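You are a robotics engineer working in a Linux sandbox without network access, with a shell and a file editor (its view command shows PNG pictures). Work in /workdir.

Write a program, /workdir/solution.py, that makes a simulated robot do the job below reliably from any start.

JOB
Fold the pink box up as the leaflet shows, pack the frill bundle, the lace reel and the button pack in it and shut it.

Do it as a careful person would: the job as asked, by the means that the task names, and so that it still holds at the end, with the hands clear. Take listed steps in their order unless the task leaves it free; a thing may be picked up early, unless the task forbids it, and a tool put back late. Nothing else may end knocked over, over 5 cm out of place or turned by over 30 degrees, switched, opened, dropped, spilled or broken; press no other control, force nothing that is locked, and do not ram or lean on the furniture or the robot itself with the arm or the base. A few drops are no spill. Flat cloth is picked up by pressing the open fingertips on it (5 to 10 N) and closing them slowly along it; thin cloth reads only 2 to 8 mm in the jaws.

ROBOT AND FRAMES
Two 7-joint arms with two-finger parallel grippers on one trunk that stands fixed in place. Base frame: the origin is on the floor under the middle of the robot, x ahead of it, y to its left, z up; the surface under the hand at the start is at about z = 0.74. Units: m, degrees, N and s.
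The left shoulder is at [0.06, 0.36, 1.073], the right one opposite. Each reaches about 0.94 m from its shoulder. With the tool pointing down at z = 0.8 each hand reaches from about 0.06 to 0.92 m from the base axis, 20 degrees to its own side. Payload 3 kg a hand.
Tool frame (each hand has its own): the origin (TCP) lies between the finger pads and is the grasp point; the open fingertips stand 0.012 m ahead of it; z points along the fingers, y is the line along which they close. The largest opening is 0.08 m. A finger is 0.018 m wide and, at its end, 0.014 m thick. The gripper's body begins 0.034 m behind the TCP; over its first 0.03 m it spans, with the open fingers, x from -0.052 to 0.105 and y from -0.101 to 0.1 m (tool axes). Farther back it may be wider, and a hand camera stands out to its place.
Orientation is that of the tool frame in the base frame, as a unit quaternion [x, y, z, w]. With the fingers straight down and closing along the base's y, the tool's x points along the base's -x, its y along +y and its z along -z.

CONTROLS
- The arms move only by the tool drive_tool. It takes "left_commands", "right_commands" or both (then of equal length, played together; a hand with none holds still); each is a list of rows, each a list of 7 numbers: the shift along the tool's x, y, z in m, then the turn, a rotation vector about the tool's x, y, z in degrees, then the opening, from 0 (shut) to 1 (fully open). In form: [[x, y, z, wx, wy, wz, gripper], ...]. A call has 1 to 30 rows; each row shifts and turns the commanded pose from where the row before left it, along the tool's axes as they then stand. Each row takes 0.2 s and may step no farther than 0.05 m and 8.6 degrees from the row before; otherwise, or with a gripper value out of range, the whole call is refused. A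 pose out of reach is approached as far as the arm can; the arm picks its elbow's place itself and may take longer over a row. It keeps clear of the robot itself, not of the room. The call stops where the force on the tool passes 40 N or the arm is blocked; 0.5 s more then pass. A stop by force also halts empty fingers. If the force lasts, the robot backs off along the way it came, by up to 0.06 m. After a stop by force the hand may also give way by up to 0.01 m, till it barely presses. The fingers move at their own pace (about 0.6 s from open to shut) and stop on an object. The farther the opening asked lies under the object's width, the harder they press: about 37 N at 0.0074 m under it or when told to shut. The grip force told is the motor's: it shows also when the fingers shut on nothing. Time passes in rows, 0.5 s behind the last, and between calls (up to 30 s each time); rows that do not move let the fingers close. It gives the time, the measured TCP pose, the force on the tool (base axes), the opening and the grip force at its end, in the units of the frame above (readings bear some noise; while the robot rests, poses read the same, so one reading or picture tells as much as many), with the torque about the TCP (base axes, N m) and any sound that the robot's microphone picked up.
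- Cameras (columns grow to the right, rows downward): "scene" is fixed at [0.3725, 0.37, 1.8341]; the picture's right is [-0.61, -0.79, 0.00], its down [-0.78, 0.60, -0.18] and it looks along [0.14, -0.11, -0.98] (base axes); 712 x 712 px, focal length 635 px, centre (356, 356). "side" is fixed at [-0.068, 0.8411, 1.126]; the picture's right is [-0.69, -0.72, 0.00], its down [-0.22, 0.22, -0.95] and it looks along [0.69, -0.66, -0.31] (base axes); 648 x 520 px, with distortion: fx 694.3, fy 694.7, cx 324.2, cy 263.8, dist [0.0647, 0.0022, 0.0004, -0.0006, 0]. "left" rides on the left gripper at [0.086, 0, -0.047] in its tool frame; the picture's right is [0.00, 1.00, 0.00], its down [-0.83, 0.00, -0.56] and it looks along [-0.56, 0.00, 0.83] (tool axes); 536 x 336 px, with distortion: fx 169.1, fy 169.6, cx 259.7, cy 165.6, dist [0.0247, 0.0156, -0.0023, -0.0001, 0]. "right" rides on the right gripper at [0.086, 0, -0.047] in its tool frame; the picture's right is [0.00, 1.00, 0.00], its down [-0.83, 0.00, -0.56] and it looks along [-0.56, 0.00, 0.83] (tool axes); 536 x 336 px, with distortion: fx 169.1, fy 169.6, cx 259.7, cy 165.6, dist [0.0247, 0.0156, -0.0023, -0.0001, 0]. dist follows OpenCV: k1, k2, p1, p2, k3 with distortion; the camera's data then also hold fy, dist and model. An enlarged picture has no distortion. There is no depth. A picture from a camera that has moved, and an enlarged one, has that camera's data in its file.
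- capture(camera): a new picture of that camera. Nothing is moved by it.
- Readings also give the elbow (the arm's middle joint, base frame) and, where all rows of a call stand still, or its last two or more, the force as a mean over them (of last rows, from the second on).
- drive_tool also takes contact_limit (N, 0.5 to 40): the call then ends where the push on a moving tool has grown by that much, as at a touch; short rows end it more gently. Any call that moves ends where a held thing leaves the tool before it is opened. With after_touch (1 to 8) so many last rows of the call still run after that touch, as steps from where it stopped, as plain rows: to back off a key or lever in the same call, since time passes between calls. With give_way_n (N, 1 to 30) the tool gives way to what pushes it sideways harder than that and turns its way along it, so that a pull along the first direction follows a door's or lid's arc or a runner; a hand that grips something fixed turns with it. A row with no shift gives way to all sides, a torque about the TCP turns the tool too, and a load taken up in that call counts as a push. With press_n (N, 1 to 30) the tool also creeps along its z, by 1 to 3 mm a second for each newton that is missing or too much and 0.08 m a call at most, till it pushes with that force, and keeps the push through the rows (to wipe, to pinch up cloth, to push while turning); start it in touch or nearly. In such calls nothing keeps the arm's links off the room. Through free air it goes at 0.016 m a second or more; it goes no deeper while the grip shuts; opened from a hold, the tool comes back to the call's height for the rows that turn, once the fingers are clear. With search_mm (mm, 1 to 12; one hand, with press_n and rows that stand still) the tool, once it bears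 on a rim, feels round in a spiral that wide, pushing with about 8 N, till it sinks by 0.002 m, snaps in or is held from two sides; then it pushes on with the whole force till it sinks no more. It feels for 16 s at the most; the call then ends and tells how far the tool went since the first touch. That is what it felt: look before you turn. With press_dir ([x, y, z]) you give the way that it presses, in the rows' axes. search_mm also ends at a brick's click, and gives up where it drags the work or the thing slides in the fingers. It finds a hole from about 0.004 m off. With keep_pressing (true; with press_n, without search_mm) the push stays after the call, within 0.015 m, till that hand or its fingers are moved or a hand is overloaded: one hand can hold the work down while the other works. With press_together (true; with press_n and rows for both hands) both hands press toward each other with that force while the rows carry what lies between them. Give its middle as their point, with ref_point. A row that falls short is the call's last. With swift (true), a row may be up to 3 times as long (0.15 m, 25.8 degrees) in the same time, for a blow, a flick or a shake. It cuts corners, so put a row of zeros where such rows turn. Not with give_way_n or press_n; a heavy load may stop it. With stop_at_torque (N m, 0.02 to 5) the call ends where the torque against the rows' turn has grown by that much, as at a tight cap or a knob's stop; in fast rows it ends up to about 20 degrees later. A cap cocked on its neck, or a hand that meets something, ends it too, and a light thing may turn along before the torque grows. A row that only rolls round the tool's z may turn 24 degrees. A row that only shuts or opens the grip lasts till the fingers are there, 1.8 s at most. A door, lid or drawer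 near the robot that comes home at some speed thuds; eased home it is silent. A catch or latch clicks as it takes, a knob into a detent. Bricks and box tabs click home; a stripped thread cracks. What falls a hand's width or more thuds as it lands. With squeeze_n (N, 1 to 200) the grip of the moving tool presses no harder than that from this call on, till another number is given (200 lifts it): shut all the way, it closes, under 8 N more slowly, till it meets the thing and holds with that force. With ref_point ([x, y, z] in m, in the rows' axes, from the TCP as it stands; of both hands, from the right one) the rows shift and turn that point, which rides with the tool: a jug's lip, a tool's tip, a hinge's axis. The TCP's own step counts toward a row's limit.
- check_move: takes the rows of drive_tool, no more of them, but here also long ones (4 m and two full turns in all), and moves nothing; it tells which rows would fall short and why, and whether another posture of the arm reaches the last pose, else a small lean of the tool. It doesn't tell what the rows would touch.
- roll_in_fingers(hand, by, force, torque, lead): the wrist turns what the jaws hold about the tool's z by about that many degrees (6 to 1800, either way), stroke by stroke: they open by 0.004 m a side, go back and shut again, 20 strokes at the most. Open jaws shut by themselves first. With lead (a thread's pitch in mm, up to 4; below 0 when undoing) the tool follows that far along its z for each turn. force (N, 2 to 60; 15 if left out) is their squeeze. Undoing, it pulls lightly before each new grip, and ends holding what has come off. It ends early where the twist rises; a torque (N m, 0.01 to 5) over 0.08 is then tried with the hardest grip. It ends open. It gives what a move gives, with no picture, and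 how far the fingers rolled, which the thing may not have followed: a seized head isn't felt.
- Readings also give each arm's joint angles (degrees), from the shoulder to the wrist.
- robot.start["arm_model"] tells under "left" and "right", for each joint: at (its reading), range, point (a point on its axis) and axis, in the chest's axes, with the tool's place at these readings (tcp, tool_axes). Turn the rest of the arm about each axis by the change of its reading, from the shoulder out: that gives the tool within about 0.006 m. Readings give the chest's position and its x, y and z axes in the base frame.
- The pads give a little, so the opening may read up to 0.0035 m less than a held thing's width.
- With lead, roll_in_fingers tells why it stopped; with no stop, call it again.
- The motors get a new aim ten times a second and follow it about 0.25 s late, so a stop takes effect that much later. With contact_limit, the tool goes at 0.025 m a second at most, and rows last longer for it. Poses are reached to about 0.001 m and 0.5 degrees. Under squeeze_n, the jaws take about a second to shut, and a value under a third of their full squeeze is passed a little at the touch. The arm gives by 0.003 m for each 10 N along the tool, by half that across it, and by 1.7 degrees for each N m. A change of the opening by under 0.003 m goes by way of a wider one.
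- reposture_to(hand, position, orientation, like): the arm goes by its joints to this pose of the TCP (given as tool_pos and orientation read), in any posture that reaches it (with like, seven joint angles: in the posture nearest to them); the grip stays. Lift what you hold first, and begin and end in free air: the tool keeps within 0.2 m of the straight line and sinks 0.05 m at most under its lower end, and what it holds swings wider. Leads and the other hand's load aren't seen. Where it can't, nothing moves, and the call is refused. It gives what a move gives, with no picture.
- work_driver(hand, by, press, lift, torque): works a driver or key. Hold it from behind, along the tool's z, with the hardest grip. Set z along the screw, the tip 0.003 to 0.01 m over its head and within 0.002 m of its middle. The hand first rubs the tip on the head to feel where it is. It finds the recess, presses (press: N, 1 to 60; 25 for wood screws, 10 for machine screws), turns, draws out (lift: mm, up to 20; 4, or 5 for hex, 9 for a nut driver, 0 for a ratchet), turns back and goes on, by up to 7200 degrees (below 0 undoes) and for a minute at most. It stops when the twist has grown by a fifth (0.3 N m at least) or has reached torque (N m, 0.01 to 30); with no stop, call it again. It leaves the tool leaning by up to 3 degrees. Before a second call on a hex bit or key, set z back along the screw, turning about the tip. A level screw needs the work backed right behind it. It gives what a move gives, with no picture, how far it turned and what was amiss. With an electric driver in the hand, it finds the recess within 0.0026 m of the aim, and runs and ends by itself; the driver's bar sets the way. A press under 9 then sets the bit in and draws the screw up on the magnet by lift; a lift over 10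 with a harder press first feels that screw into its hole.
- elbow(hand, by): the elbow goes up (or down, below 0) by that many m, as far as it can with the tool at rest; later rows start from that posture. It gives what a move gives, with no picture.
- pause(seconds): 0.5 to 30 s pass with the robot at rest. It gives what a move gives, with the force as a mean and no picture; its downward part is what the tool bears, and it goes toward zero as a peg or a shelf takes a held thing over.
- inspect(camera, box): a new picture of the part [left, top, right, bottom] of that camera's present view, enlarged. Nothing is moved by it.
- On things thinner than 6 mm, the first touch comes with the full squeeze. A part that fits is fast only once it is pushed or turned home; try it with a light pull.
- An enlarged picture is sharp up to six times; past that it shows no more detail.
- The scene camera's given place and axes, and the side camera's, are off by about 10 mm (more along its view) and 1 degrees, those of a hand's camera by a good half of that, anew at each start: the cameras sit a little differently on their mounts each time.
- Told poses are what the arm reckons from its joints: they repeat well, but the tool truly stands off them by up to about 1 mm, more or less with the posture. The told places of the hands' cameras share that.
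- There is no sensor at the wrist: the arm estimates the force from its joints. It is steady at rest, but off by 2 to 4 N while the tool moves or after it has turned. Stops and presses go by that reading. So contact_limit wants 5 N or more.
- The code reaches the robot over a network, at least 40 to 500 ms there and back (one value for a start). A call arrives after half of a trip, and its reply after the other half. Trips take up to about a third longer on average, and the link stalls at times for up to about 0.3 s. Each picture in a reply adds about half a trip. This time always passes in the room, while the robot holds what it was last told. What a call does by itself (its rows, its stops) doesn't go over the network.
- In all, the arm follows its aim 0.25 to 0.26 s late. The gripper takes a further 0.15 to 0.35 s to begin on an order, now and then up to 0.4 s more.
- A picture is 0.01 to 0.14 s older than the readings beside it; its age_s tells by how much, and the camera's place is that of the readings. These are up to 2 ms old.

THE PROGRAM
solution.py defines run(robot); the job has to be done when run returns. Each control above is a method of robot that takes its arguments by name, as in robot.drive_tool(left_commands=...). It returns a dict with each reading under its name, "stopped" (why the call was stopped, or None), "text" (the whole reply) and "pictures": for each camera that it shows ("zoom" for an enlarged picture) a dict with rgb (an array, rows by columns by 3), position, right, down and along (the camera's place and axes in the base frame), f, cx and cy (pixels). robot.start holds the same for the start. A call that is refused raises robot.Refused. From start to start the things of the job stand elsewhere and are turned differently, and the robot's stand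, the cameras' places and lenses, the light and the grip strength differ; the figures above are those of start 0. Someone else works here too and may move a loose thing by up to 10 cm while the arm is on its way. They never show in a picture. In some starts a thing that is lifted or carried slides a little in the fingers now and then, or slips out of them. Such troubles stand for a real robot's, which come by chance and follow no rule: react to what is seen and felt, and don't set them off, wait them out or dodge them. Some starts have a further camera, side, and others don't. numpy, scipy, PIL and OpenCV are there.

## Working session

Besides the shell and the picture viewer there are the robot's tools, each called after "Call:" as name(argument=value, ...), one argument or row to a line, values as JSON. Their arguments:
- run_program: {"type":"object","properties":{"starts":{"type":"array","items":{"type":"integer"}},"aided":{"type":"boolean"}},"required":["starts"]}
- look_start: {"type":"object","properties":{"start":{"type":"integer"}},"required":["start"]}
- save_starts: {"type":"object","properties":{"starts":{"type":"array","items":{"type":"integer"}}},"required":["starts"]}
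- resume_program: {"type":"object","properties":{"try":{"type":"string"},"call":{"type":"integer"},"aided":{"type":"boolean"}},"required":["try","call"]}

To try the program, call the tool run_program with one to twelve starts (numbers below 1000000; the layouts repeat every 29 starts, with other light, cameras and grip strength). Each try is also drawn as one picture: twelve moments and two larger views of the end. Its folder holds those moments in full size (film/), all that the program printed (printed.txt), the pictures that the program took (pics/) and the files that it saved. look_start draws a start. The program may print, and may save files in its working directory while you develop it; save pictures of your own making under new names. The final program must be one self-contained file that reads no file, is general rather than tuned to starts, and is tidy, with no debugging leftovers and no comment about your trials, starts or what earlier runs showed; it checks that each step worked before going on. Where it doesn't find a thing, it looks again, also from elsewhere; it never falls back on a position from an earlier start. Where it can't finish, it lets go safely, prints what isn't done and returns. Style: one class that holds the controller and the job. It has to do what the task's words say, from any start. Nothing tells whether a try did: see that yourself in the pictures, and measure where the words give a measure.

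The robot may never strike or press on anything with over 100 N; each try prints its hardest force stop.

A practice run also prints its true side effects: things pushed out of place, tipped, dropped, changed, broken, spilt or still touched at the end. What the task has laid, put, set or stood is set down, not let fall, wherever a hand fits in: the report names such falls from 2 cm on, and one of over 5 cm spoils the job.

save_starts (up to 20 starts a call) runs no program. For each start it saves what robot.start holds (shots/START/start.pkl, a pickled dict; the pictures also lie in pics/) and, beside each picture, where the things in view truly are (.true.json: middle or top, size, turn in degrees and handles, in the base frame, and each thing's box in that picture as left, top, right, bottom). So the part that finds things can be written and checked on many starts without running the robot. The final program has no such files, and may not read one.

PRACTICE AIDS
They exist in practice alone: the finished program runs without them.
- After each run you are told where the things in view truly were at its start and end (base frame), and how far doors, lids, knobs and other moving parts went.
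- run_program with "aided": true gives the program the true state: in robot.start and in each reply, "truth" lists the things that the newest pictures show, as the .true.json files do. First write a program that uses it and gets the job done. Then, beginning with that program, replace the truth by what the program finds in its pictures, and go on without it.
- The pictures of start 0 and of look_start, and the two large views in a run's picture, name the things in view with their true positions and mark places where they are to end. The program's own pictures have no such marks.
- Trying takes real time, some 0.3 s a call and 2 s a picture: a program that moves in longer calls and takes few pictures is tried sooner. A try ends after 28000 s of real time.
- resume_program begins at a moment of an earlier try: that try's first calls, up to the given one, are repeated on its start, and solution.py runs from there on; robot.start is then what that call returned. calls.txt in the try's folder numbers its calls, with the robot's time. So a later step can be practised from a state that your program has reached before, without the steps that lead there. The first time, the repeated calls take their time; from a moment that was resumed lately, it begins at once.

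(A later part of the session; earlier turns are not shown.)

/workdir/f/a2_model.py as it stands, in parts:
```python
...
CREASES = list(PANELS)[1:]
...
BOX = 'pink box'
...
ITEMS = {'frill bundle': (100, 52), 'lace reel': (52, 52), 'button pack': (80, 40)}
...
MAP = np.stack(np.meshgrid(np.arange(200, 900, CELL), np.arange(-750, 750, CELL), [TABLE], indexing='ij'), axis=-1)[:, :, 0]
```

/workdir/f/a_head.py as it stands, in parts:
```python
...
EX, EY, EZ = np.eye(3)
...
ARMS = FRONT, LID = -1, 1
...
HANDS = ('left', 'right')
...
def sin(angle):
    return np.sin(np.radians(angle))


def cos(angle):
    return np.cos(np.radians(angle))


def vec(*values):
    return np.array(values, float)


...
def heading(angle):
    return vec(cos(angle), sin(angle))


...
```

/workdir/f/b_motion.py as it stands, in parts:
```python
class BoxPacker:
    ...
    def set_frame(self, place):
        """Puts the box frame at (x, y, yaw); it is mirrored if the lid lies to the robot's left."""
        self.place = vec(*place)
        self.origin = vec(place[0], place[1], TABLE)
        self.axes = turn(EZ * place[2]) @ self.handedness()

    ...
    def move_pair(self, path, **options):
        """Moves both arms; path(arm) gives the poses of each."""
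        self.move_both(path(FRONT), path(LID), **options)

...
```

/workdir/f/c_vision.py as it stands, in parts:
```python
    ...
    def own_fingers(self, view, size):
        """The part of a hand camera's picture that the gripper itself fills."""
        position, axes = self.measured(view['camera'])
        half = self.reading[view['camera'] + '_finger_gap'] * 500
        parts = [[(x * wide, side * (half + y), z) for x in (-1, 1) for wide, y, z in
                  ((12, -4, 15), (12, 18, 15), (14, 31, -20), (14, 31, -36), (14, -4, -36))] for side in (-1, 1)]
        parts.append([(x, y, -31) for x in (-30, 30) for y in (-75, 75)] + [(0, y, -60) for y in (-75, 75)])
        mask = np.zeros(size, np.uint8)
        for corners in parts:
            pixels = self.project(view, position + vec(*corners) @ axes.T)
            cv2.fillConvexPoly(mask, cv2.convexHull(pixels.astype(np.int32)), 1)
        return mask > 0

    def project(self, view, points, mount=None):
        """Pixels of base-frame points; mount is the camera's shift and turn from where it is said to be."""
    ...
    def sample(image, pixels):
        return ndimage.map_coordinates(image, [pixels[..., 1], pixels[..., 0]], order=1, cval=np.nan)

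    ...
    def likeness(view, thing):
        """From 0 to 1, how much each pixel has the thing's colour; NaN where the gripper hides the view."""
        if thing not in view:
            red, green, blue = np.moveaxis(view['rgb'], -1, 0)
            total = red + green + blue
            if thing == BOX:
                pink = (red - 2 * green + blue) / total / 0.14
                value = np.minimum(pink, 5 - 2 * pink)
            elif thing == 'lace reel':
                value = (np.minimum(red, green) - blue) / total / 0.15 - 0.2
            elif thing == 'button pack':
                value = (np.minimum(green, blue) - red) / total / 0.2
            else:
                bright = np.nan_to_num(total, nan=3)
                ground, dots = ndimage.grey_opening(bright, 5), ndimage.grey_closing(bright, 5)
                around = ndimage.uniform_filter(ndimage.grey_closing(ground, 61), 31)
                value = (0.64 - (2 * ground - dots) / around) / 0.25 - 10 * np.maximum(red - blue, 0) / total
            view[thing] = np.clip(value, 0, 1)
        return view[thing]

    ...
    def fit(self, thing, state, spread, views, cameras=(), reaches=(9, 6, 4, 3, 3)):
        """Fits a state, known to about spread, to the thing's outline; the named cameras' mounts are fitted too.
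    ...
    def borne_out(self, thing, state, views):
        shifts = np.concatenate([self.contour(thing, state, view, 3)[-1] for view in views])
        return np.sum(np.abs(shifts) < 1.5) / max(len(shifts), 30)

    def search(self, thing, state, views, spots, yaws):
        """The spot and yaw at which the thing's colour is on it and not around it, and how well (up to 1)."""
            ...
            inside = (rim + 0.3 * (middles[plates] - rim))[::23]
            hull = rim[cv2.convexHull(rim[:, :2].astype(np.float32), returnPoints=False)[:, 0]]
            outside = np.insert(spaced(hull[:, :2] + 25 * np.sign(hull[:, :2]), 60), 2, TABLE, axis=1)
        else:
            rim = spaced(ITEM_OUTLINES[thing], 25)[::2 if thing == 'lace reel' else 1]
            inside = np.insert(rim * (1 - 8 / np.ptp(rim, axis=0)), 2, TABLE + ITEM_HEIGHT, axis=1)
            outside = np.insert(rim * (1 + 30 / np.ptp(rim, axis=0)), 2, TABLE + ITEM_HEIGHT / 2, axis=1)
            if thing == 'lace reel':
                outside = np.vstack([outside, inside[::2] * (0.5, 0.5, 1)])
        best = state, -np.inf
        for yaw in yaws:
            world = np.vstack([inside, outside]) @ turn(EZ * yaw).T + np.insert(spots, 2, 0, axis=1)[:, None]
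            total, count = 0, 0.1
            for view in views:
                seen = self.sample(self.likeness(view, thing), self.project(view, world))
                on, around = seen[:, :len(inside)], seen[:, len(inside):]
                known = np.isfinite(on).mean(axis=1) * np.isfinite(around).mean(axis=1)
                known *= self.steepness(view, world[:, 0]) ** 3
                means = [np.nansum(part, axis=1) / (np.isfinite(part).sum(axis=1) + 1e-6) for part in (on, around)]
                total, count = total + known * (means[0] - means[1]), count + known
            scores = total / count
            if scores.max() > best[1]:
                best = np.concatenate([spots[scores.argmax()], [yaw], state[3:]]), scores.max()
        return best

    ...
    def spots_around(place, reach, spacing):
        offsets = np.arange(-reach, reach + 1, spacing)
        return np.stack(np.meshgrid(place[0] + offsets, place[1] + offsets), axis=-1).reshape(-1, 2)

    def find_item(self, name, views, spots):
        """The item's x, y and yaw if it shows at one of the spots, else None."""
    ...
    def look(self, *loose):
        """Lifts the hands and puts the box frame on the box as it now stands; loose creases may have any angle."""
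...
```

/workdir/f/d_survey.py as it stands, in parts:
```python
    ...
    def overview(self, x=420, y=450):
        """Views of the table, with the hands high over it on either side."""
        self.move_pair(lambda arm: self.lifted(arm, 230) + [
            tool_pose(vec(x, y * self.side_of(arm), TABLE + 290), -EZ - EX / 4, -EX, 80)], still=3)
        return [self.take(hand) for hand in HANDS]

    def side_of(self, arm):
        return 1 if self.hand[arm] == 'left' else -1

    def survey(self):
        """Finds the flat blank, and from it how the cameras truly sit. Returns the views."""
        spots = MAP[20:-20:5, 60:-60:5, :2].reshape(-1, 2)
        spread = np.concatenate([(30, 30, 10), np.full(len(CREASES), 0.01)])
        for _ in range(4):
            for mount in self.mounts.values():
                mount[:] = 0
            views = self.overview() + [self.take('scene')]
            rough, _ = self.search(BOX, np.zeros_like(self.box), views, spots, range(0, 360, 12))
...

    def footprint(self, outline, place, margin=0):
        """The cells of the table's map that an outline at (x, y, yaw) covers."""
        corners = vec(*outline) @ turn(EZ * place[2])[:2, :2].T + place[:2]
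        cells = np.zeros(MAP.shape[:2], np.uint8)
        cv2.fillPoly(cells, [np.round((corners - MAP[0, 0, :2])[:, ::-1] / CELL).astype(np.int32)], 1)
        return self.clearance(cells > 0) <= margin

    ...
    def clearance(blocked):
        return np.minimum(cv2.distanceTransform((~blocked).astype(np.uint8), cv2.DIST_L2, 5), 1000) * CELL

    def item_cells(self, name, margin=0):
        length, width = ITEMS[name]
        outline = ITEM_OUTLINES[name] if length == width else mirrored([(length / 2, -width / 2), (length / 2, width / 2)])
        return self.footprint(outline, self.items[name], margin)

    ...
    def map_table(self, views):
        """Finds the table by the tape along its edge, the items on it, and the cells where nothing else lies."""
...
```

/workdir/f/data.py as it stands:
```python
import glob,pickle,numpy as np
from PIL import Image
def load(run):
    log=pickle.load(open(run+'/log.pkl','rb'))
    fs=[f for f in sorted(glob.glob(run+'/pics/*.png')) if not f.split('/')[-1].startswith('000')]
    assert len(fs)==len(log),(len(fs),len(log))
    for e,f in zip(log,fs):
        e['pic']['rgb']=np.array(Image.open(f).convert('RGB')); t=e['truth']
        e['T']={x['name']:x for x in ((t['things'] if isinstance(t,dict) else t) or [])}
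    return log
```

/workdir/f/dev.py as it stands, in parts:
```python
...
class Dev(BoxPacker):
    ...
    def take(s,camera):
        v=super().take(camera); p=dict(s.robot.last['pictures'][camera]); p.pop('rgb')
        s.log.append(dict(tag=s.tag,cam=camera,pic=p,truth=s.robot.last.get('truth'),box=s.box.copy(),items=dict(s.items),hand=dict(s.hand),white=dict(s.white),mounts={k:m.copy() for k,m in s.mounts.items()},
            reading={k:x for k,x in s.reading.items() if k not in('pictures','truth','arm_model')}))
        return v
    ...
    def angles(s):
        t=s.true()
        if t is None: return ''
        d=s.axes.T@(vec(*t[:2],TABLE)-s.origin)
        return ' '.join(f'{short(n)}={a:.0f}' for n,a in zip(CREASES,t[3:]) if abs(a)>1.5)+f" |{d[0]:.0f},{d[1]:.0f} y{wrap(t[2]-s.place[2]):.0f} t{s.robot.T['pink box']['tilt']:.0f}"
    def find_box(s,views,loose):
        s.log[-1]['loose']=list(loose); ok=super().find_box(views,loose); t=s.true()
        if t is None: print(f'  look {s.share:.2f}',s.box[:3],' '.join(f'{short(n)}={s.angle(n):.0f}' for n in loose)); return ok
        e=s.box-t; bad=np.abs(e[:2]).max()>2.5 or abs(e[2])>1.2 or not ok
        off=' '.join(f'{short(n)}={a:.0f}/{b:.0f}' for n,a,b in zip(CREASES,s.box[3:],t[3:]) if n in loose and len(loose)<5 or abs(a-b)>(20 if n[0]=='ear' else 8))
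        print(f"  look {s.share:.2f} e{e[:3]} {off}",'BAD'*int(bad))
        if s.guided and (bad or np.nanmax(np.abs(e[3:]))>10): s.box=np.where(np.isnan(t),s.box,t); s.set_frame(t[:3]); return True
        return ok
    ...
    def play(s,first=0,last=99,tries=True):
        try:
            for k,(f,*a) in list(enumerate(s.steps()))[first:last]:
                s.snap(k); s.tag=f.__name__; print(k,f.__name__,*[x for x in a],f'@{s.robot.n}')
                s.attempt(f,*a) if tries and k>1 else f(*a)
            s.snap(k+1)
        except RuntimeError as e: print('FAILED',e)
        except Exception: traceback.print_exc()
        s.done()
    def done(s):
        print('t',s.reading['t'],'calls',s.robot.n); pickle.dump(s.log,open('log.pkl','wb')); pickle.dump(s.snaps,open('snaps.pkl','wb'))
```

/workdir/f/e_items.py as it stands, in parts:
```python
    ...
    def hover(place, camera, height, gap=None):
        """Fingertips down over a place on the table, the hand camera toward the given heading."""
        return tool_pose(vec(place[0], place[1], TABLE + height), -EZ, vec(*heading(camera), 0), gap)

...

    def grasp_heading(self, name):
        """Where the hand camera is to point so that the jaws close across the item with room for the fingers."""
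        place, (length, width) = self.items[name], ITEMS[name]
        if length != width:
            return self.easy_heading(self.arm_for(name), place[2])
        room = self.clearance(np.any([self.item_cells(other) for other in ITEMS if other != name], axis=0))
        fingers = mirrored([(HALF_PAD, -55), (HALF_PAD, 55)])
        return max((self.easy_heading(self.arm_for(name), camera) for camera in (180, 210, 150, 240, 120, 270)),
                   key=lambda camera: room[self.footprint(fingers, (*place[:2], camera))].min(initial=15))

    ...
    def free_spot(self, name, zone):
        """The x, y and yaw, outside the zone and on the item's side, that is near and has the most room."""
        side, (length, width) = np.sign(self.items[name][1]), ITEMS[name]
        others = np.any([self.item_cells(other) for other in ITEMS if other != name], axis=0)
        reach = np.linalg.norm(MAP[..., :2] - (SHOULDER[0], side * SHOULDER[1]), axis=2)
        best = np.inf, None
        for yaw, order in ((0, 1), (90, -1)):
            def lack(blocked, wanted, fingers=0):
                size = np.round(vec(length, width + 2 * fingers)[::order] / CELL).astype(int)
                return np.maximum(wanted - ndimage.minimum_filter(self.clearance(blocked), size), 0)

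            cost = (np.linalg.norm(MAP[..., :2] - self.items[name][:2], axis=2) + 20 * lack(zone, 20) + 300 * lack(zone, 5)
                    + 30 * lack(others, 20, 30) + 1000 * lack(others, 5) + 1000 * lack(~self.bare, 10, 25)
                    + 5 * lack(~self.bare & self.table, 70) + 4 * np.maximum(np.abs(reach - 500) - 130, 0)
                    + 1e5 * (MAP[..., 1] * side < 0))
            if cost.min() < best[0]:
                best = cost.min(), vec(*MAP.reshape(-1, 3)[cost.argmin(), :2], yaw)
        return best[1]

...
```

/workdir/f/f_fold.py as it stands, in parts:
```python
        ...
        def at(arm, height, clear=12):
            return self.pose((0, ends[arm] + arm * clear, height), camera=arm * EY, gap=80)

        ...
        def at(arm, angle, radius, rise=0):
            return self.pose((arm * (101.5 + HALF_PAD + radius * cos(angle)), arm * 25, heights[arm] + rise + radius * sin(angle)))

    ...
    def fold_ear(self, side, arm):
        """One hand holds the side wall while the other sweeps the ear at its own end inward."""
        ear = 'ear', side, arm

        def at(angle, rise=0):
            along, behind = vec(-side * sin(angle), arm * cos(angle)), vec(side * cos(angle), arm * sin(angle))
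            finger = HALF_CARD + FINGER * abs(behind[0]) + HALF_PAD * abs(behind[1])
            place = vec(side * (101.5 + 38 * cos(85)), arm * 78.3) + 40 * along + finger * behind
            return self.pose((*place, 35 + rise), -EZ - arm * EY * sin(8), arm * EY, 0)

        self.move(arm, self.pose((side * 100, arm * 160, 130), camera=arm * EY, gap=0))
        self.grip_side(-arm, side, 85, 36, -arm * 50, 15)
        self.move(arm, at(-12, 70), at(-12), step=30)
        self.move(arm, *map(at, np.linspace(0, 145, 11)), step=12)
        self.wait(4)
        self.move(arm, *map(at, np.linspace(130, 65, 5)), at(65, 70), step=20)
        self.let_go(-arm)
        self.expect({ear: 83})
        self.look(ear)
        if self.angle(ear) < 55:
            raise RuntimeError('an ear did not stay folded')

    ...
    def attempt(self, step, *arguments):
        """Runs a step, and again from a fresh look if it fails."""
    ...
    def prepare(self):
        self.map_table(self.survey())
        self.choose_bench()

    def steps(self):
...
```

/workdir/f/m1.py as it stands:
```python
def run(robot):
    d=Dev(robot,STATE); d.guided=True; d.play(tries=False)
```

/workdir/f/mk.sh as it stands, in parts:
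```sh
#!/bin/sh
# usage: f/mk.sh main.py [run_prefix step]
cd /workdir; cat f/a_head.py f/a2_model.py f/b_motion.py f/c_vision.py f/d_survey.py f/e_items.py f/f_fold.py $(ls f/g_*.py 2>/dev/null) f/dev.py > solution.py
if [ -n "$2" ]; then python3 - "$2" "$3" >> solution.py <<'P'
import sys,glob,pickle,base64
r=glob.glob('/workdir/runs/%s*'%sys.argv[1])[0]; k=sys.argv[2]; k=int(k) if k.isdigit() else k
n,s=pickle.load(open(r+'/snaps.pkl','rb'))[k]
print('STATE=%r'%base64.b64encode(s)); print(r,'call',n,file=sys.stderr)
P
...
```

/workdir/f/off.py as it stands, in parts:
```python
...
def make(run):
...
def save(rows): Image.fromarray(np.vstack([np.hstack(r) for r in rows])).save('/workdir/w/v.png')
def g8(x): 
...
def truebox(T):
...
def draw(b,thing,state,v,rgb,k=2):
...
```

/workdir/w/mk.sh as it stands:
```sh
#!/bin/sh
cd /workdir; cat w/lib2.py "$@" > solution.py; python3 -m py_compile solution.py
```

View /workdir/w/v.png

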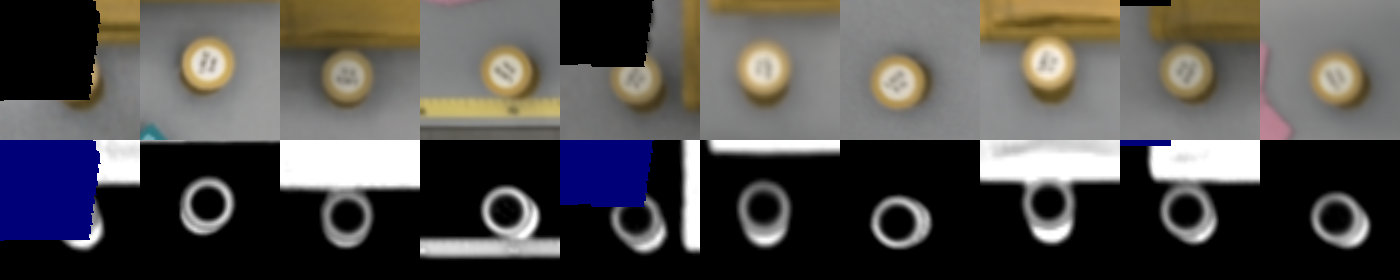

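```bash
cd /workdir && python3 - <<'E'
p='f/c_vision.py'; s=open(p).read()
s=s.replace("value = (np.minimum(red, green) - blue) / total / 0.15 - 0.2","value = (np.minimum(red, green) - blue) / total / 0.11 - 0.2")
s=s.replace("""                outside = np.vstack([outside, inside[::2] * (0.5, 0.5, 1)])
""","""                outside = np.vstack([outside[::3], inside * (0.4, 0.4, 1)])
""")
s=s.replace("""                means = [np.nansum(part, axis=1) / (np.isfinite(part).sum(axis=1) + 1e-6) for part in (on, around)]
                total, count = total + known * (means[0] - means[1]), count + known
""","""                inner, square, outer = (np.nansum(part, axis=1) / (np.isfinite(part).sum(axis=1) + 1e-6)
                                        for part in (on, on ** 2, around))
                patchy = np.sqrt(np.abs(square - inner ** 2))
                total, count = total + known * (inner - outer - patchy / 2), count + known
""")
open(p,'w').write(s)
p='f/e_items.py'; s=open(p).read()
s=s.replace("""        room = self.clearance(np.any([self.item_cells(other) for other in ITEMS if other != name], axis=0))
""","""        room = np.minimum(self.clearance(self.others(name)), self.clearance(~self.bare & self.table) + 5)
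""")
s=s.replace("""        others = np.any([self.item_cells(other) for other in ITEMS if other != name], axis=0)
""","""        others = self.others(name)
""")
s=s.replace("""    def grasp_heading""","""    def others(self, name):
        return np.any([self.item_cells(other) for other in ITEMS if other != name], axis=0)

    def grasp_heading""")
open(p,'w').write(s)
E
cat > f/t7.py <<'E'
exec(open('/workdir/f/off.py').read())
for run in sorted(glob.glob('runs/033*')):
    b,L,view,T=make(run); t=truebox(T)
    V=[view(e) for e in L[:7]]; q=[V[1],V[2],V[0]]+V[3:]
    b.move_pair=lambda *a,**k:None; b.take=lambda c:q.pop(0)
    views=b.survey(); b.seek=lambda n,v:b.items.update({n:vec(*T[n]['centre'][:2],0)*1000}); b.map_table(views)
    spots=MAP[::2,::2][b.table[::2,::2],:2]; o=run[-7:]
    for name in ITEMS:
        far=spots[np.linalg.norm(spots-b.items[name][:2],axis=1)>80]; o+=' | '+name[:5]
        for vs in ([v for v in views if v['camera'] in HANDS],views[:2]):
            s=b.find_item(name,vs,spots); a=b.score; b.find_item(name,vs,far)
            o+=f" {a:.2f}/{b.score:.2f}"+(' e%.0f'%np.linalg.norm(s[:2]-b.items[name][:2]) if s is not None else ' --')
    print(o)
E
python3 f/t7.py
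```

```text
_start0 | frill 0.42/0.20 e1 0.53/0.16 e3 | lace  0.59/0.09 e1 0.10/0.10 -- | butto 0.63/0.11 e1 0.32/0.10 e8
start15 | frill 0.41/0.18 e3 0.47/0.15 e2 | lace  0.79/0.11 e2 0.82/0.14 e2 | butto 0.82/0.09 e2 0.85/0.09 e2
start17 | frill 0.43/0.12 e7 0.52/0.52 e259 | lace  0.60/0.11 e4 0.59/0.21 e3 | butto 0.72/0.10 e1 0.72/0.09 e0
_start2 | frill 0.63/0.28 e6 0.80/0.48 e7 | lace  0.70/0.10 e1 0.72/0.12 e1 | butto 0.62/0.09 e3 0.63/0.10 e5
start20 | frill 0.58/0.30 e6 0.60/0.22 e10 | lace  0.56/0.11 e2 0.53/0.14 e1 | butto 0.73/0.11 e1 0.74/0.12 e1
start25 | frill 0.55/0.20 e6 0.79/0.38 e7 | lace  0.58/0.09 e2 0.53/0.09 e2 | butto 0.67/0.10 e1 0.69/0.09 e1
start28 | frill 0.65/0.28 e4 0.77/0.36 e6 | lace  0.77/0.13 e2 0.80/0.14 e3 | butto 0.72/0.14 e3 0.77/0.13 e6
_start6 | frill 0.52/0.32 e1 0.57/0.20 e2 | lace  0.64/0.09 e1 0.60/0.09 e1 | butto 0.76/0.08 e2 0.08/0.08 --
_start8 | frill 0.44/0.11 e4 0.65/0.18 e8 | lace  0.61/0.10 e1 0.62/0.10 e2 | butto 0.65/0.07 e1 0.80/0.07 e3
_start9 | frill 0.77/0.20 e3 0.86/0.19 e2 | lace  0.68/0.09 e1 0.63/0.10 e2 | butto 0.51/0.09 e1 0.46/0.09 e1
```

```bash
cd /workdir && cat > f/t6.py <<'E'
exec(open('/workdir/f/off.py').read())
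rows=[]
for run in sorted(glob.glob('runs/033*')):
    b,L,view,T=make(run); t=truebox(T)
    V=[view(e) for e in L[:7]]; q=[V[1],V[2],V[0]]+V[3:]
    b.move_pair=lambda *a,**k:None; b.take=lambda c:q.pop(0)
    views=b.survey(); b.seek=lambda n,v:b.items.update({n:vec(*T[n]['centre'][:2],0)*1000}); b.map_table(views)
    spots=MAP[::2,::2][b.table[::2,::2],:2]; name='frill bundle'
    far=spots[np.linalg.norm(spots-b.items[name][:2],axis=1)>80]
    f,sc=b.search(name,np.zeros(3),views[:2],far,range(0,180,20)); col=[]
    for c,v in ((b.items[name],views[0]),(f,views[int(f[1]<0)])):
        g=np.stack(np.meshgrid(np.arange(75,-75,-1.),np.arange(75,-75,-1.),[0],indexing='ij'),-1)[:,:,0]+vec(*c[:2],760)
        px=b.project(v,g); im=np.stack([b.sample(v['rgb'][...,k],px) for k in range(3)],-1)
        col+=[np.nan_to_num(im*130).clip(0,255).astype(np.uint8),g8(b.sample(b.likeness(v,name),px))]
    print(run[-7:],f,round(sc,2)); rows.append(np.vstack(col))
save([rows])
E
python3 f/t6.py
```

```text
_start0 [ 630. -160.    0.] 0.15
start15 [ 380. -490.   40.] 0.11
start17 [660. 270. 160.] 0.37
_start2 [ 670. -280.   20.] 0.42
start20 [ 450. -290.   80.] 0.21
start25 [ 490. -330.  160.] 0.25
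start28 [710. 300.  20.] 0.24
_start6 [640. 250. 100.] 0.2
_start8 [ 340. -250.   80.] 0.17
_start9 [ 630. -330.  100.] 0.17
```

View /workdir/w/v.png

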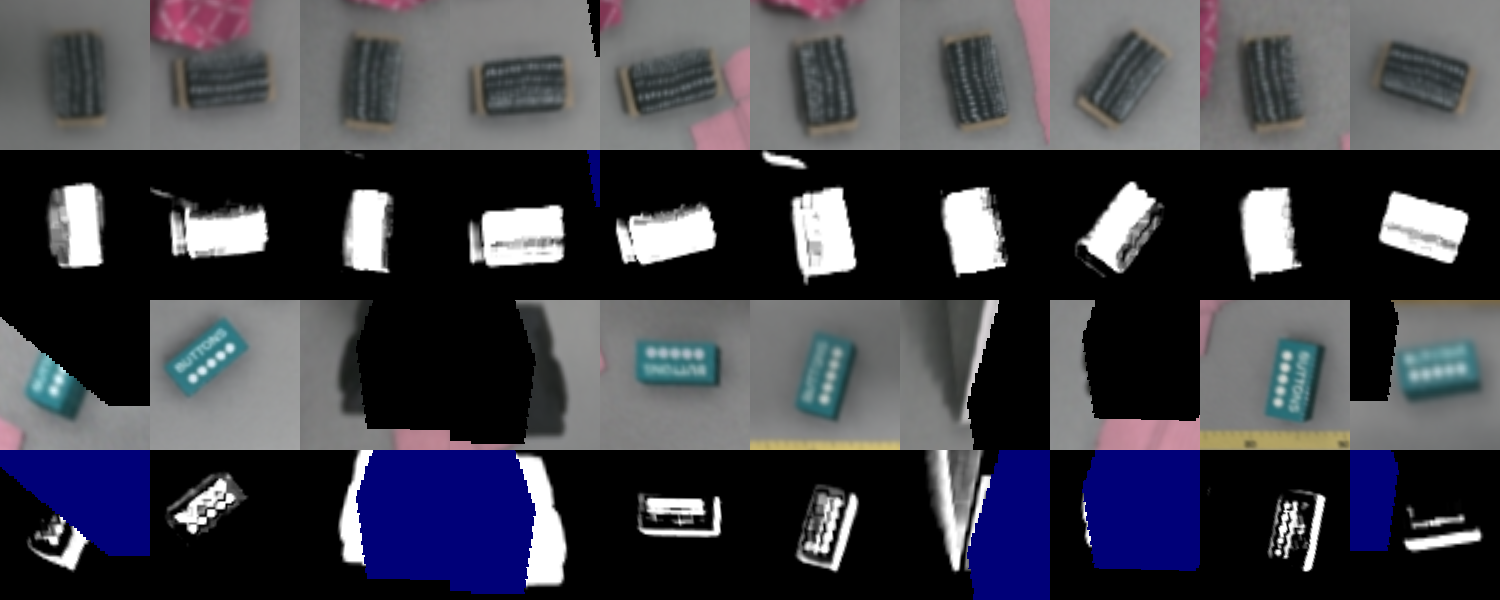

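```bash
cd /workdir && python3 - <<'E'
p='f/c_vision.py'; s=open(p).read()
s=s.replace("        return mask > 0\n\n    def project","        return ndimage.binary_dilation(mask, iterations=7)\n\n    def project")
s=s.replace("""                value = (0.64 - (2 * ground - dots) / around) / 0.25 - 10 * np.maximum(red - blue, 0) / total
""","""                tint = np.maximum(red - blue, blue - red - 0.06 * total).clip(0) / total
                value = np.minimum((0.7 - (2 * ground - dots) / around) / 0.25, 1.2) - 14 * tint
""")
open(p,'w').write(s)
E
python3 f/t7.py; python3 f/t4.py; f/mk.sh f/m1.py
```

```text
_start0 | frill 0.53/0.13 e1 0.72/0.22 e1 | lace  0.59/0.09 e1 0.10/0.10 -- | butto 0.64/0.11 e1 0.32/0.10 e3
start15 | frill 0.49/0.09 e2 0.58/0.08 e1 | lace  0.79/0.11 e2 0.82/0.11 e2 | butto 0.82/0.09 e2 0.85/0.09 e2
start17 | frill 0.44/0.18 e8 0.52/0.17 e9 | lace  0.60/0.11 e4 0.59/0.10 e3 | butto 0.72/0.10 e1 0.72/0.09 e0
_start2 | frill 0.66/0.21 e5 0.64/0.40 e17 | lace  0.71/0.10 e1 0.72/0.15 e1 | butto 0.62/0.09 e3 0.63/0.10 e4
start20 | frill 0.67/0.10 e5 0.68/0.37 e8 | lace  0.53/0.11 e2 0.30/0.14 e2 | butto 0.73/0.12 e1 0.74/0.12 e1
start25 | frill 0.56/0.07 e6 0.80/0.07 e7 | lace  0.58/0.09 e2 0.53/0.09 e2 | butto 0.67/0.10 e1 0.69/0.09 e1
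start28 | frill 0.72/0.15 e4 0.84/0.28 e7 | lace  0.77/0.11 e1 0.80/0.13 e3 | butto 0.72/0.14 e3 0.76/0.13 e6
_start6 | frill 0.59/0.13 e2 0.68/0.24 e3 | lace  0.65/0.09 e0 0.61/0.09 e1 | butto 0.76/0.08 e2 0.09/0.11 --
_start8 | frill 0.53/0.12 e8 0.70/0.32 e8 | lace  0.62/0.10 e1 0.61/0.10 e1 | butto 0.66/0.07 e0 0.80/0.08 e2
_start9 | frill 0.79/0.20 e3 0.86/0.24 e2 | lace  0.69/0.09 e1 0.63/0.10 e1 | butto 0.56/0.09 e0 0.43/0.12 e1
_start0 box [ 1.7 -0.4 -0.2] t1.8 | frill [ 1.3 -0.4 -0.8] 0.53 | lace  [0.2 0.8 0. ] 0.59 | butto [ 0.8 -0.6  0.5] 0.64 edge 350.0 bench 470 t 2.0
start15 box [ 0.8 -1.3 -0.5] t1.7 | frill [ 1.7 -0.5 -2.6] 0.49 | lace  [-2.4 -0.1  0. ] 0.79 | butto [-1.5 -0.4 -0.8] 0.82 edge 250.0 bench 425.0 t 2.1
start17 box [-1.5  0.9  0.4] t1.9 | frill [-4.8  6.5 -0.1] 0.44 | lace  [ 2.1  3.5 -0. ] 0.60 | butto [ 0.9  1.1 -0.2] 0.72 edge 245.0 bench 405.0 t 2.2
_start2 box [-2.3 -0.   0.1] t1.9 | frill [-4.7  1.6 -0.3] 0.66 | lace  [-0.8  0.8 -0. ] 0.71 | butto [-1.9  2.2  0.1] 0.62 edge 395.0 bench 515.0 t 1.7
start20 box [-1.5  1.1  0.1] t1.8 | frill [-5.3  0.1 -0.5] 0.67 | lace  [-0.7  1.9  0. ] 0.53 | butto [-0.8  0.5  0.4] 0.73 edge 245.0 bench 400 t 2.1
start25 box [-0.4 -1.1 -0.3] t1.8 | frill [-5.3 -1.6  4.4] 0.56 | lace  [-1.6 -0.   0. ] 0.58 | butto [-0.9 -0.4 -0.8] 0.67 edge 395.0 bench 515.0 t 1.7
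start28 box [-2.  -1.8  0.3] t1.8 | frill [-2.  -3.8  0.3] 0.72 | lace  [-0.7 -1.3  0. ] 0.77 | butto [ 1.4 -2.6 -0.6] 0.72 edge 245.0 bench 430.0 t 2.1
_start6 box [ 0.7 -0.6 -0.1] t1.7 | frill [-2.3 -0.5  0.7] 0.59 | lace  [0.4 0.2 0. ] 0.65 | butto [-1.5  0.8  0.2] 0.76 edge 395.0 bench 515.0 t 1.7
_start8 box [-0.3 -0.3 -0.1] t1.8 | frill [-5.9  5.3  0.2] 0.53 | lace  [ 0.  -0.7  0. ] 0.62 | butto [ 0.4  0.1 -0. ] 0.66 edge 245.0 bench 400 t 2.1
_start9 box [ 1.5 -0.3  0. ] t1.7 | frill [3.1 0.9 0.6] 0.79 | lace  [ 0.7  0.6 -0. ] 0.69 | butto [-0.3  0.4 -0.9] 0.56 edge 400.0 bench 520.0 t 1.6
```

View /workdir/w/v.png

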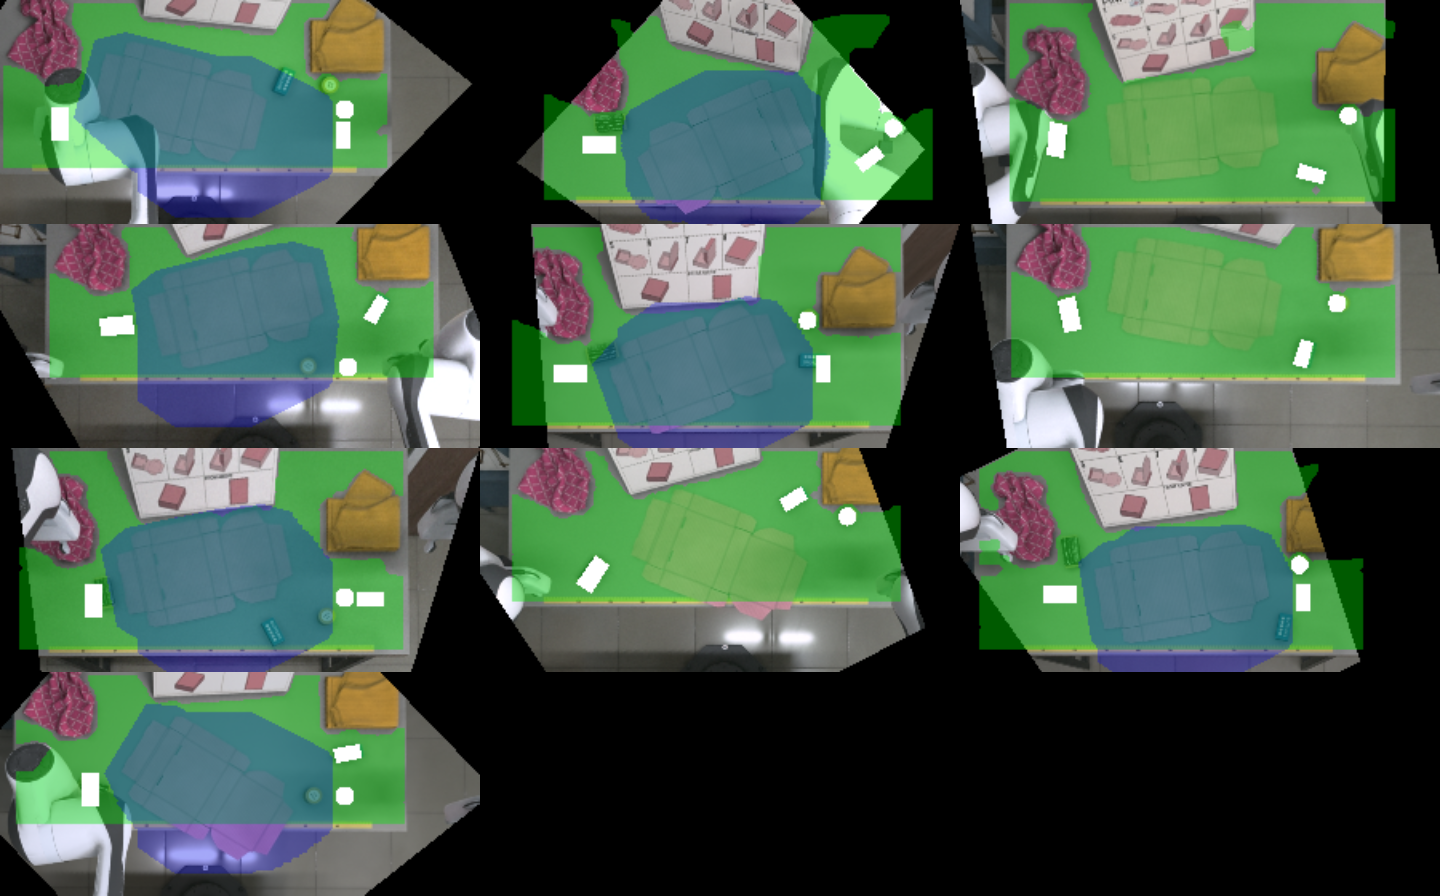

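```bash
cd /workdir && python3 - <<'E'
p='f/e_items.py'; s=open(p).read()
s=s.replace("+ 30 * lack(others, 20, 30) + 1000 * lack(others, 5)","+ 8 * lack(others, 50) + 1000 * lack(others, 5, 25)")
s=s.replace("+ 5 * lack(~self.bare & self.table, 70)","+ 3 * lack(~self.bare, 60)")
open(p,'w').write(s)
E
f/mk.sh f/m1.py
```

```text
(no output)
```

Call:
run_program(
  starts=[28],
  aided=true,
)

```text
start 28: the program ran to its end; ended at 245 s after 126 calls; force stops 0; side effects: box right side is still touched; box right back ear is still touched; picture: runs/034_start28/film.png
truly, at the start (base frame, m): pink box middle [0.511, 0.177, 0.741], turned -168.0 degrees; frill bundle middle [0.444, 0.42, 0.75], turned 11.0 degrees; pink box inside top [0.511, 0.175, 0.743], turned -168.0 degrees; lace reel middle [0.365, -0.267, 0.75], turned -53.0 degrees; button pack middle [0.317, -0.103, 0.75], turned -152.0 degrees; pink box lid flap middle [0.574, -0.127, 0.741], turned to 0.0 degrees (shut 90.0, open 0.0); pink box lid middle [0.554, -0.03, 0.741], turned to 0.0 degrees (shut 90.0, open 0.0); pink box right lid wing middle [0.44, -0.057, 0.741], turned to 0.0 degrees (shut 90.0, open 0.0); pink box front wall middle [0.489, 0.283, 0.741], turned to -0.0 degrees (shut 90.0, open 0.0); pink box wall top middle [0.482, 0.312, 0.741], turned to -0.0 degrees (shut 90.0, open 0.0); pink box inner wall middle [0.476, 0.341, 0.741], turned to -0.0 degrees (shut 90.0, open 0.0); pink box back wall middle [0.533, 0.071, 0.741], turned to -0.0 degrees (shut 90.0, open 0.0); pink box left lid wing middle [0.669, -0.009, 0.741], turned to 0.0 degrees (shut 90.0, open 0.0); pink box right back ear middle [0.407, 0.045, 0.741], turned to 0.0 degrees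 (shut 90.0, open 0.0); pink box left front ear middle [0.614, 0.308, 0.741], turned to -0.0 degrees (shut 90.0, open 0.0); pink box left side middle [0.636, 0.203, 0.741], turned to 0.0 degrees (shut 90.0, open 0.0)
truly, at the end (base frame, m): pink box middle [0.429, 0.081, 0.741], turned -179.0 degrees; frill bundle middle [0.436, 0.452, 0.75], turned 0.0 degrees; pink box inside top [0.429, 0.08, 0.743], turned -179.0 degrees; lace reel middle [0.432, -0.33, 0.75], turned -53.0 degrees; button pack middle [0.429, -0.42, 0.75], turned 180.0 degrees; pink box right back ear middle [0.35, 0.018, 0.77], turned to 124.6 degrees (shut 90.0, open 0.0); pink box right side middle [0.325, 0.079, 0.768], turned to 84.8 degrees (shut 90.0, open 0.0); pink box right front ear middle [0.322, 0.186, 0.768], turned to 0.0 degrees (shut 90.0, open 0.0); pink box back wall middle [0.431, -0.027, 0.742], turned to 0.0 degrees (shut 90.0, open 0.0); pink box front wall middle [0.426, 0.19, 0.742], turned to 0.0 degrees (shut 90.0, open 0.0); pink box left back ear middle [0.509, 0.002, 0.773], turned to 84.8 degrees (shut 90.0, open 0.0); pink box wall top middle [0.425, 0.219, 0.742], turned to -0.0 degrees (shut 90.0, open 0.0); pink box lid middle [0.433, -0.13, 0.742], turned to -0.0 degrees (shut 90.0, open 0.0); pink box right lid wing middle [0.316, -0.136, 0.742], turned to 0.3 degrees (shut 90.0, open 0.0); pink box inner wall middle [0.425, 0.249, 0.742], turned to -0.0 degrees (shut 90.0, open 0.0); pink box left side middle [0.536, 0.084, 0.768], turned to 78.2 degrees (shut 90.0, open 0.0)
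truly, parts that move: pink box lid flap turns from 90 (shut) to 0 (open) degrees: 0 at the start, 0 to 0 on the way, 0 at the end; pink box lid turns from 90 (shut) to 0 (open) degrees: 0 at the start, 0 to 0.3 on the way, -0 at the end; pink box right lid wing turns from 90 (shut) to 0 (open) degrees: 0 at the start, 0 to 0.3 on the way, 0.3 at the end; pink box front wall turns from 90 (shut) to 0 (open) degrees: -0 at the start, -0 to 0.1 on the way, 0 at the end; pink box wall top turns from 90 (shut) to 0 (open) degrees: -0 at the start, -0 to -0 on the way, -0 at the end; pink box inner wall turns from 90 (shut) to 0 (open) degrees: -0 at the start, -0 to -0 on the way, -0 at the end; pink box back wall turns from 90 (shut) to 0 (open) degrees: -0 at the start, -0 to 0.2 on the way, 0 at the end; pink box left lid wing turns from 90 (shut) to 0 (open) degrees: 0 at the start, 0 to 0.2 on the way, 0.2 at the end
0 prepare @0
  frill z368 0.70 e[-2.4 -3.7  0.1]
  butto z368 0.72 e[ 1.9 -3.1  0.8]
1 clear_way @10
  frill z188 0.84 e[-6.7 -3.9  0.3]
  frill z109 0.56 e[-9.5 -3.6  0.6]
  lace  z110 0.61 e[-3.1 -2.5  0. ]
  butto z109 0.54 e[-4.  -4.   0.3]
2 slide_blank @46
  look 0.98 e[-1.8 -1.4  0.3]  
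  look 0.98 e[-0.9 -1.   0.5]  
3 start_sides @59
  look 0.95 e[-1.7 -0.4  0.3] sF=44/43 sN=51/44 
4 crease_side 1 @72
  look 0.98 e[-1.1 -0.6  0.5] sN=81/78 
5 crease_side -1 @83
  look 0.99 e[-1.  -0.9  0.3] sF=80/78 
6 fold_ear -1 1 @94
  look 0.99 e[-1.  -0.9  0.3] eFb=85/85 
7 fold_ear -1 -1 @107
  look 0.99 e[-1.9 -0.3  0.5] eFf=80/81 
8 fold_ear 1 1 @120
  STOP 126: F(105,-50,38) F(4,-3,4) g2.8 L(61,67,35) F(-3,0,-0) g0.0 sF=78 eFf=81 eFb=85 sN=85 eNb=125 |-1,-2 y1 t0
    ['right hand out of reach, approached as far as the arm can: row 14 (row 14: the arm would meet the other arm; short by 0.01 m and 0.0 degrees)']
FAILED a pose is out of reach
t 245.3 calls 126
```

```bash
cd /workdir && python3 - <<'E'
p='f/data.py'; s=open(p).read()
s=s.replace("""    for e,f in zip(log,fs):
""","""    fs=[f for e,f in zip(log,fs) if e]; log=[e for e in log if e]
    for e,f in zip(log,fs):
""")
open(p,'w').write(s)
E
cat > f/t8.py <<'E'
exec(open('/workdir/f/off.py').read())
run=glob.glob('runs/%s*'%sys.argv[1])[0]
b,L,view,T=make(run); V=[view(e) for e in L]
print([(i,e['tag'][:5],e['cam'][0],e.get('sought',[''])[0][:3]) for i,e in enumerate(L)])
print('used',L[-1]['mounts'])
t=truebox(L[2]['T']); state=np.r_[t,np.zeros(14)]
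b.fit(BOX,state,np.full(17,1e-3),V[3:7],HANDS,(9,6,4,3,3,3)); print('true box, 4 views',b.mounts)
ims=[]
for e,v in zip(L,V):
    for n in e.get('sought',[]):
        if e['tag']=='prepare': continue
        tt=vec(*e['T'][n]['centre'][:2],0)*1000; tt[2]=e['T'][n]['yaw']
        f=b.find_item(n,[v],b.spots_around(tt,30,5)); print(n,v['position'][2].round()-740,f-tt if f is not None else None,round(b.score,2))
        im=draw(b,n,tt,v,e['pic']['rgb']); c=(b.project(v,vec(*tt[:2],750))*2).astype(int); y0=np.clip(c[1]-150,0,672-300); x0=np.clip(c[0]-170,0,1072-340)
        lk=cv2.resize(g8(b.likeness(v,n)),None,fx=2,fy=2)
        ims.append(np.vstack([im[y0:y0+300,x0:x0+340],lk[y0:y0+300,x0:x0+340]]))
save([ims[:6]])
E
python3 f/t8.py 034
```

```text
[(0, 'prepa', 'l', ''), (1, 'prepa', 'r', ''), (2, 'prepa', 's', ''), (3, 'prepa', 'l', ''), (4, 'prepa', 'r', ''), (5, 'prepa', 'l', ''), (6, 'prepa', 'r', 'fri'), (7, 'clear', 'l', 'fri'), (8, 'clear', 'l', 'fri'), (9, 'clear', 'r', 'lac'), (10, 'clear', 'r', 'lac'), (11, 'clear', 'r', 'but'), (12, 'clear', 'r', 'but'), (13, 'slide', 'l', ''), (14, 'slide', 'r', ''), (15, 'slide', 'l', ''), (16, 'slide', 'r', ''), (17, 'start', 'l', ''), (18, 'start', 'r', ''), (19, 'creas', 'l', ''), (20, 'creas', 'r', ''), (21, 'creas', 'l', ''), (22, 'creas', 'r', ''), (23, 'fold_', 'l', ''), (24, 'fold_', 'r', ''), (25, 'fold_', 'l', ''), (26, 'fold_', 'r', '')]
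used {'scene': array([  6.6, -23.4,   7. ,  -1.5,  -0.8,  -0.9]), 'left': array([-3.6, -2.9, -4.4,  0.1,  0.5, -0.2]), 'right': array([-7.2,  5.5, 16.3,  0.2, -0.1,  0.3])}
true box, 4 views {'scene': array([0., 0., 0., 0., 0., 0.]), 'left': array([-0.2, -0.3, -2.9,  0.3,  0.3, -0.4]), 'right': array([-3.7,  8.1, 16.4,  0.3, -0.7,  0.4])}
frill bundle 188.0 [-5.1 -0.6  0.4] 0.83
frill bundle 109.0 [-7.7 -0.1  0.8] 0.57
lace reel 190.0 [ 0.7  2.8 52.9] 0.82
lace reel 110.0 [-0.8  0.7 53.2] 0.63
button pack 190.0 [ -0.5   1.7 180. ] 0.81
button pack 109.0 [ -2.3   0.3 180.5] 0.54
```

View /workdir/w/v.png

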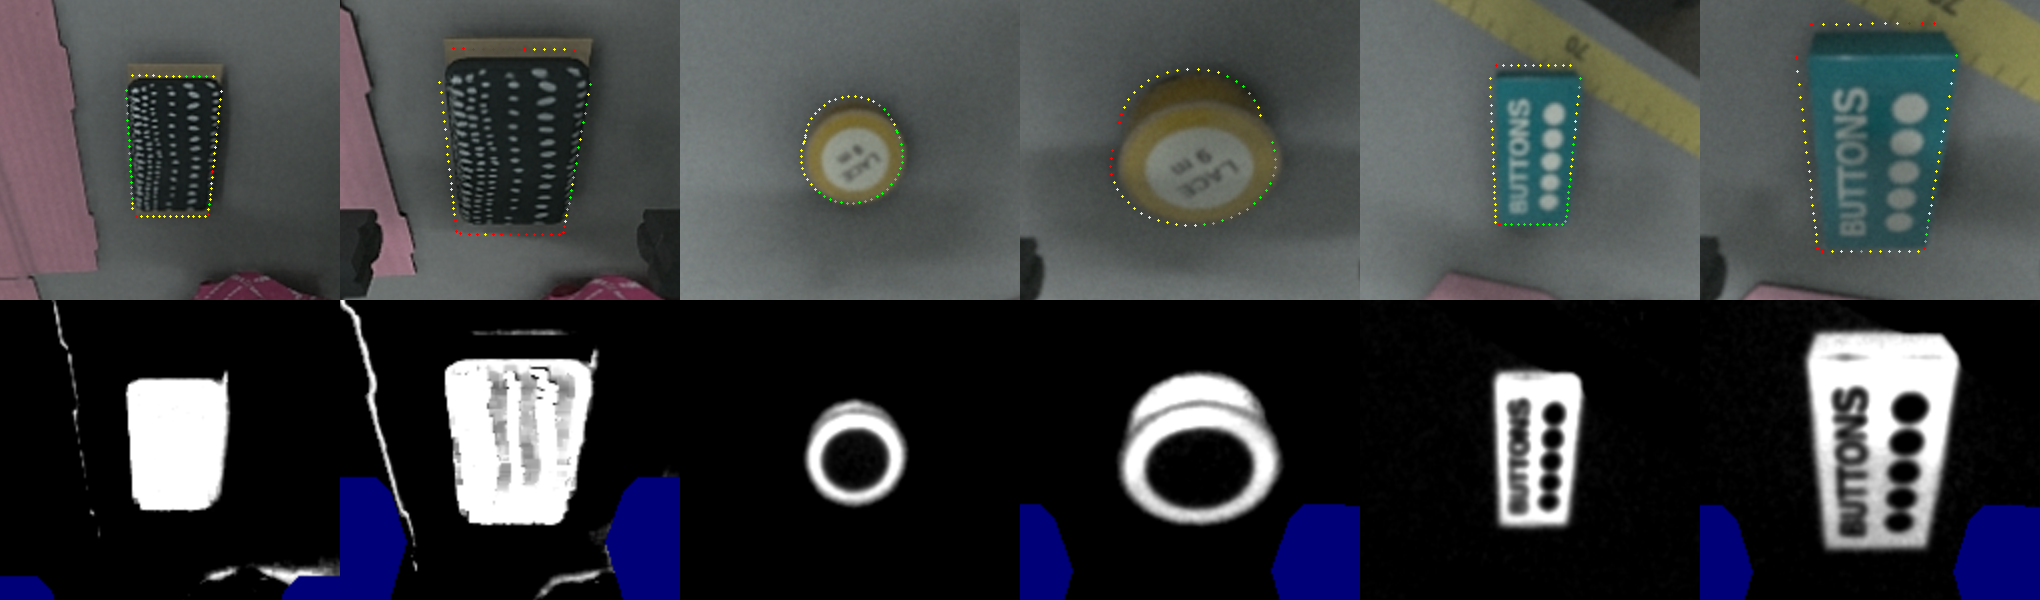

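```bash
cd /workdir && python3 - <<'E'
p='f/d_survey.py'; s=open(p).read()
old=s[s.index("    def survey(self):"):s.index("    def footprint")]
new='''    def locate_blank(self):
        """Finds the flat blank and which end its lid is at. Returns the views taken."""
        spots = MAP[20:-20:5, 60:-60:5, :2].reshape(-1, 2)
        views = self.overview() + [self.take('scene')]
        rough, _ = self.search(BOX, np.zeros_like(self.box), views, spots, range(0, 360, 12))
        middle = rough[:2] + 70 * heading(rough[2] + 90)
        for back, apart, height, outward in ((40, 190, 230, 0), (0, 170, 200, 90)):
            self.move_pair(lambda arm: [self.hover((np.clip(middle[0], 470, 600) - back, middle[1] + apart * self.side_of(arm)),
                                                   180 - outward * self.side_of(arm), height)], still=3)
            views += [self.take(hand) for hand in HANDS]
        fits = []
        for yaw in (rough[2], rough[2] + 180):
            near = self.spots_around(middle - 70 * heading(yaw + 90), 42, 7)
            state, _ = self.search(BOX, rough, views[3:], near, yaw + np.arange(-12, 13, 3))
            fits.append(self.fit(BOX, state, FLAT_SPREAD, views[3:], reaches=(14, 10, 7, 5)))
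        self.box, _ = self.fit(BOX, max(fits, key=lambda found: found[1])[0], FLAT_SPREAD, views[3:], HANDS)
        self.hand = dict(zip(ARMS, HANDS if cos(self.box[2]) < 0 else HANDS[::-1]))
        self.set_frame(self.box[:3])
        return views

    def survey(self):
        """Finds the flat blank, and from several views of it how the cameras truly sit. Returns the high views."""
        for _ in range(4):
            for mount in self.mounts.values():
                mount[:] = 0
            views = self.locate_blank()
            close = views[3:]
            if self.borne_out(BOX, self.box, close) > 0.6:
                for reach, height, outward in ((210, 70, 90), (200, 110, -55)):
                    self.move_pair(lambda arm: [self.hover(self.origin + self.axes @ vec(0, 70 + arm * reach, 0),
                                                           180 - outward * self.side_of(arm), height)], still=3)
                    close += [self.take(hand) for hand in HANDS]
                self.box, _ = self.fit(BOX, self.box, FLAT_SPREAD, close, HANDS, (9, 6, 4, 3, 3, 3))
                if all(self.borne_out(BOX, self.box, [view]) > 0.5 for view in close):
                    self.fit(BOX, self.box, FLAT_SPREAD / 1e4, views[2:3], ['scene'], (25, 18, 12, 9, 6, 4, 3))
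                    self.set_frame(self.box[:3])
                    return views
            print('The views of the blank disagree; looking again.')
        raise RuntimeError('the flat box was not found')

'''
s=s.replace(old,new); open(p,'w').write(s)
p='f/a2_model.py'; s=open(p).read()
s=s.replace("BOX = ","FLAT_SPREAD = vec(30, 30, 10, *[0.01] * len(CREASES))\nBOX = "); open(p,'w').write(s)
p='f/f_fold.py'; s=open(p).read()
s=s.replace("-arm * 50, 15)","-arm * 55, 22)").replace("-EZ - arm * EY * sin(8), arm * EY, 0)","-EZ - arm * EY * sin(10), arm * EY, 0)")
s=s.replace("""        self.map_table(self.survey())
""","""        self.map_table(self.survey())
        self.look()
""")
s=s.replace("""        for name in ITEMS:
            if (self.item_cells(name) & zone).any():
                self.attempt(self.set_aside, name, zone)
""","""        for name in ITEMS:
            if (self.item_cells(name) & zone).any():
                self.attempt(self.set_aside, name, zone)
""")
open(p,'w').write(s)
p='f/dev.py'; s=open(p).read()
s=s.replace("""        print(f"  look {s.share:.2f} e{e[:3]} {off}",'BAD'*int(bad))""","""        if s.verbose or bad or s.share<0.93 or np.abs(e[:2]).max()>1.5 or any(abs(x)>6 for n,x in zip(CREASES,e[3:]) if n in loose): print(f"  look {s.share:.2f} e{e[:3]} {off}",'BAD'*int(bad))""")
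s=s.replace("""print(k,f.__name__,*[x for x in a],f'@{s.robot.n}')""","""print(k,f.__name__[:6],end='; ')""")
s=s.replace("print('t',s.reading['t'],'calls',s.robot.n);","print('t',s.reading['t'],'calls',s.robot.n,'bench',getattr(s,'bench',0),s.angles());")
open(p,'w').write(s)
E
f/mk.sh f/m1.py
```

```text
(no output)
```

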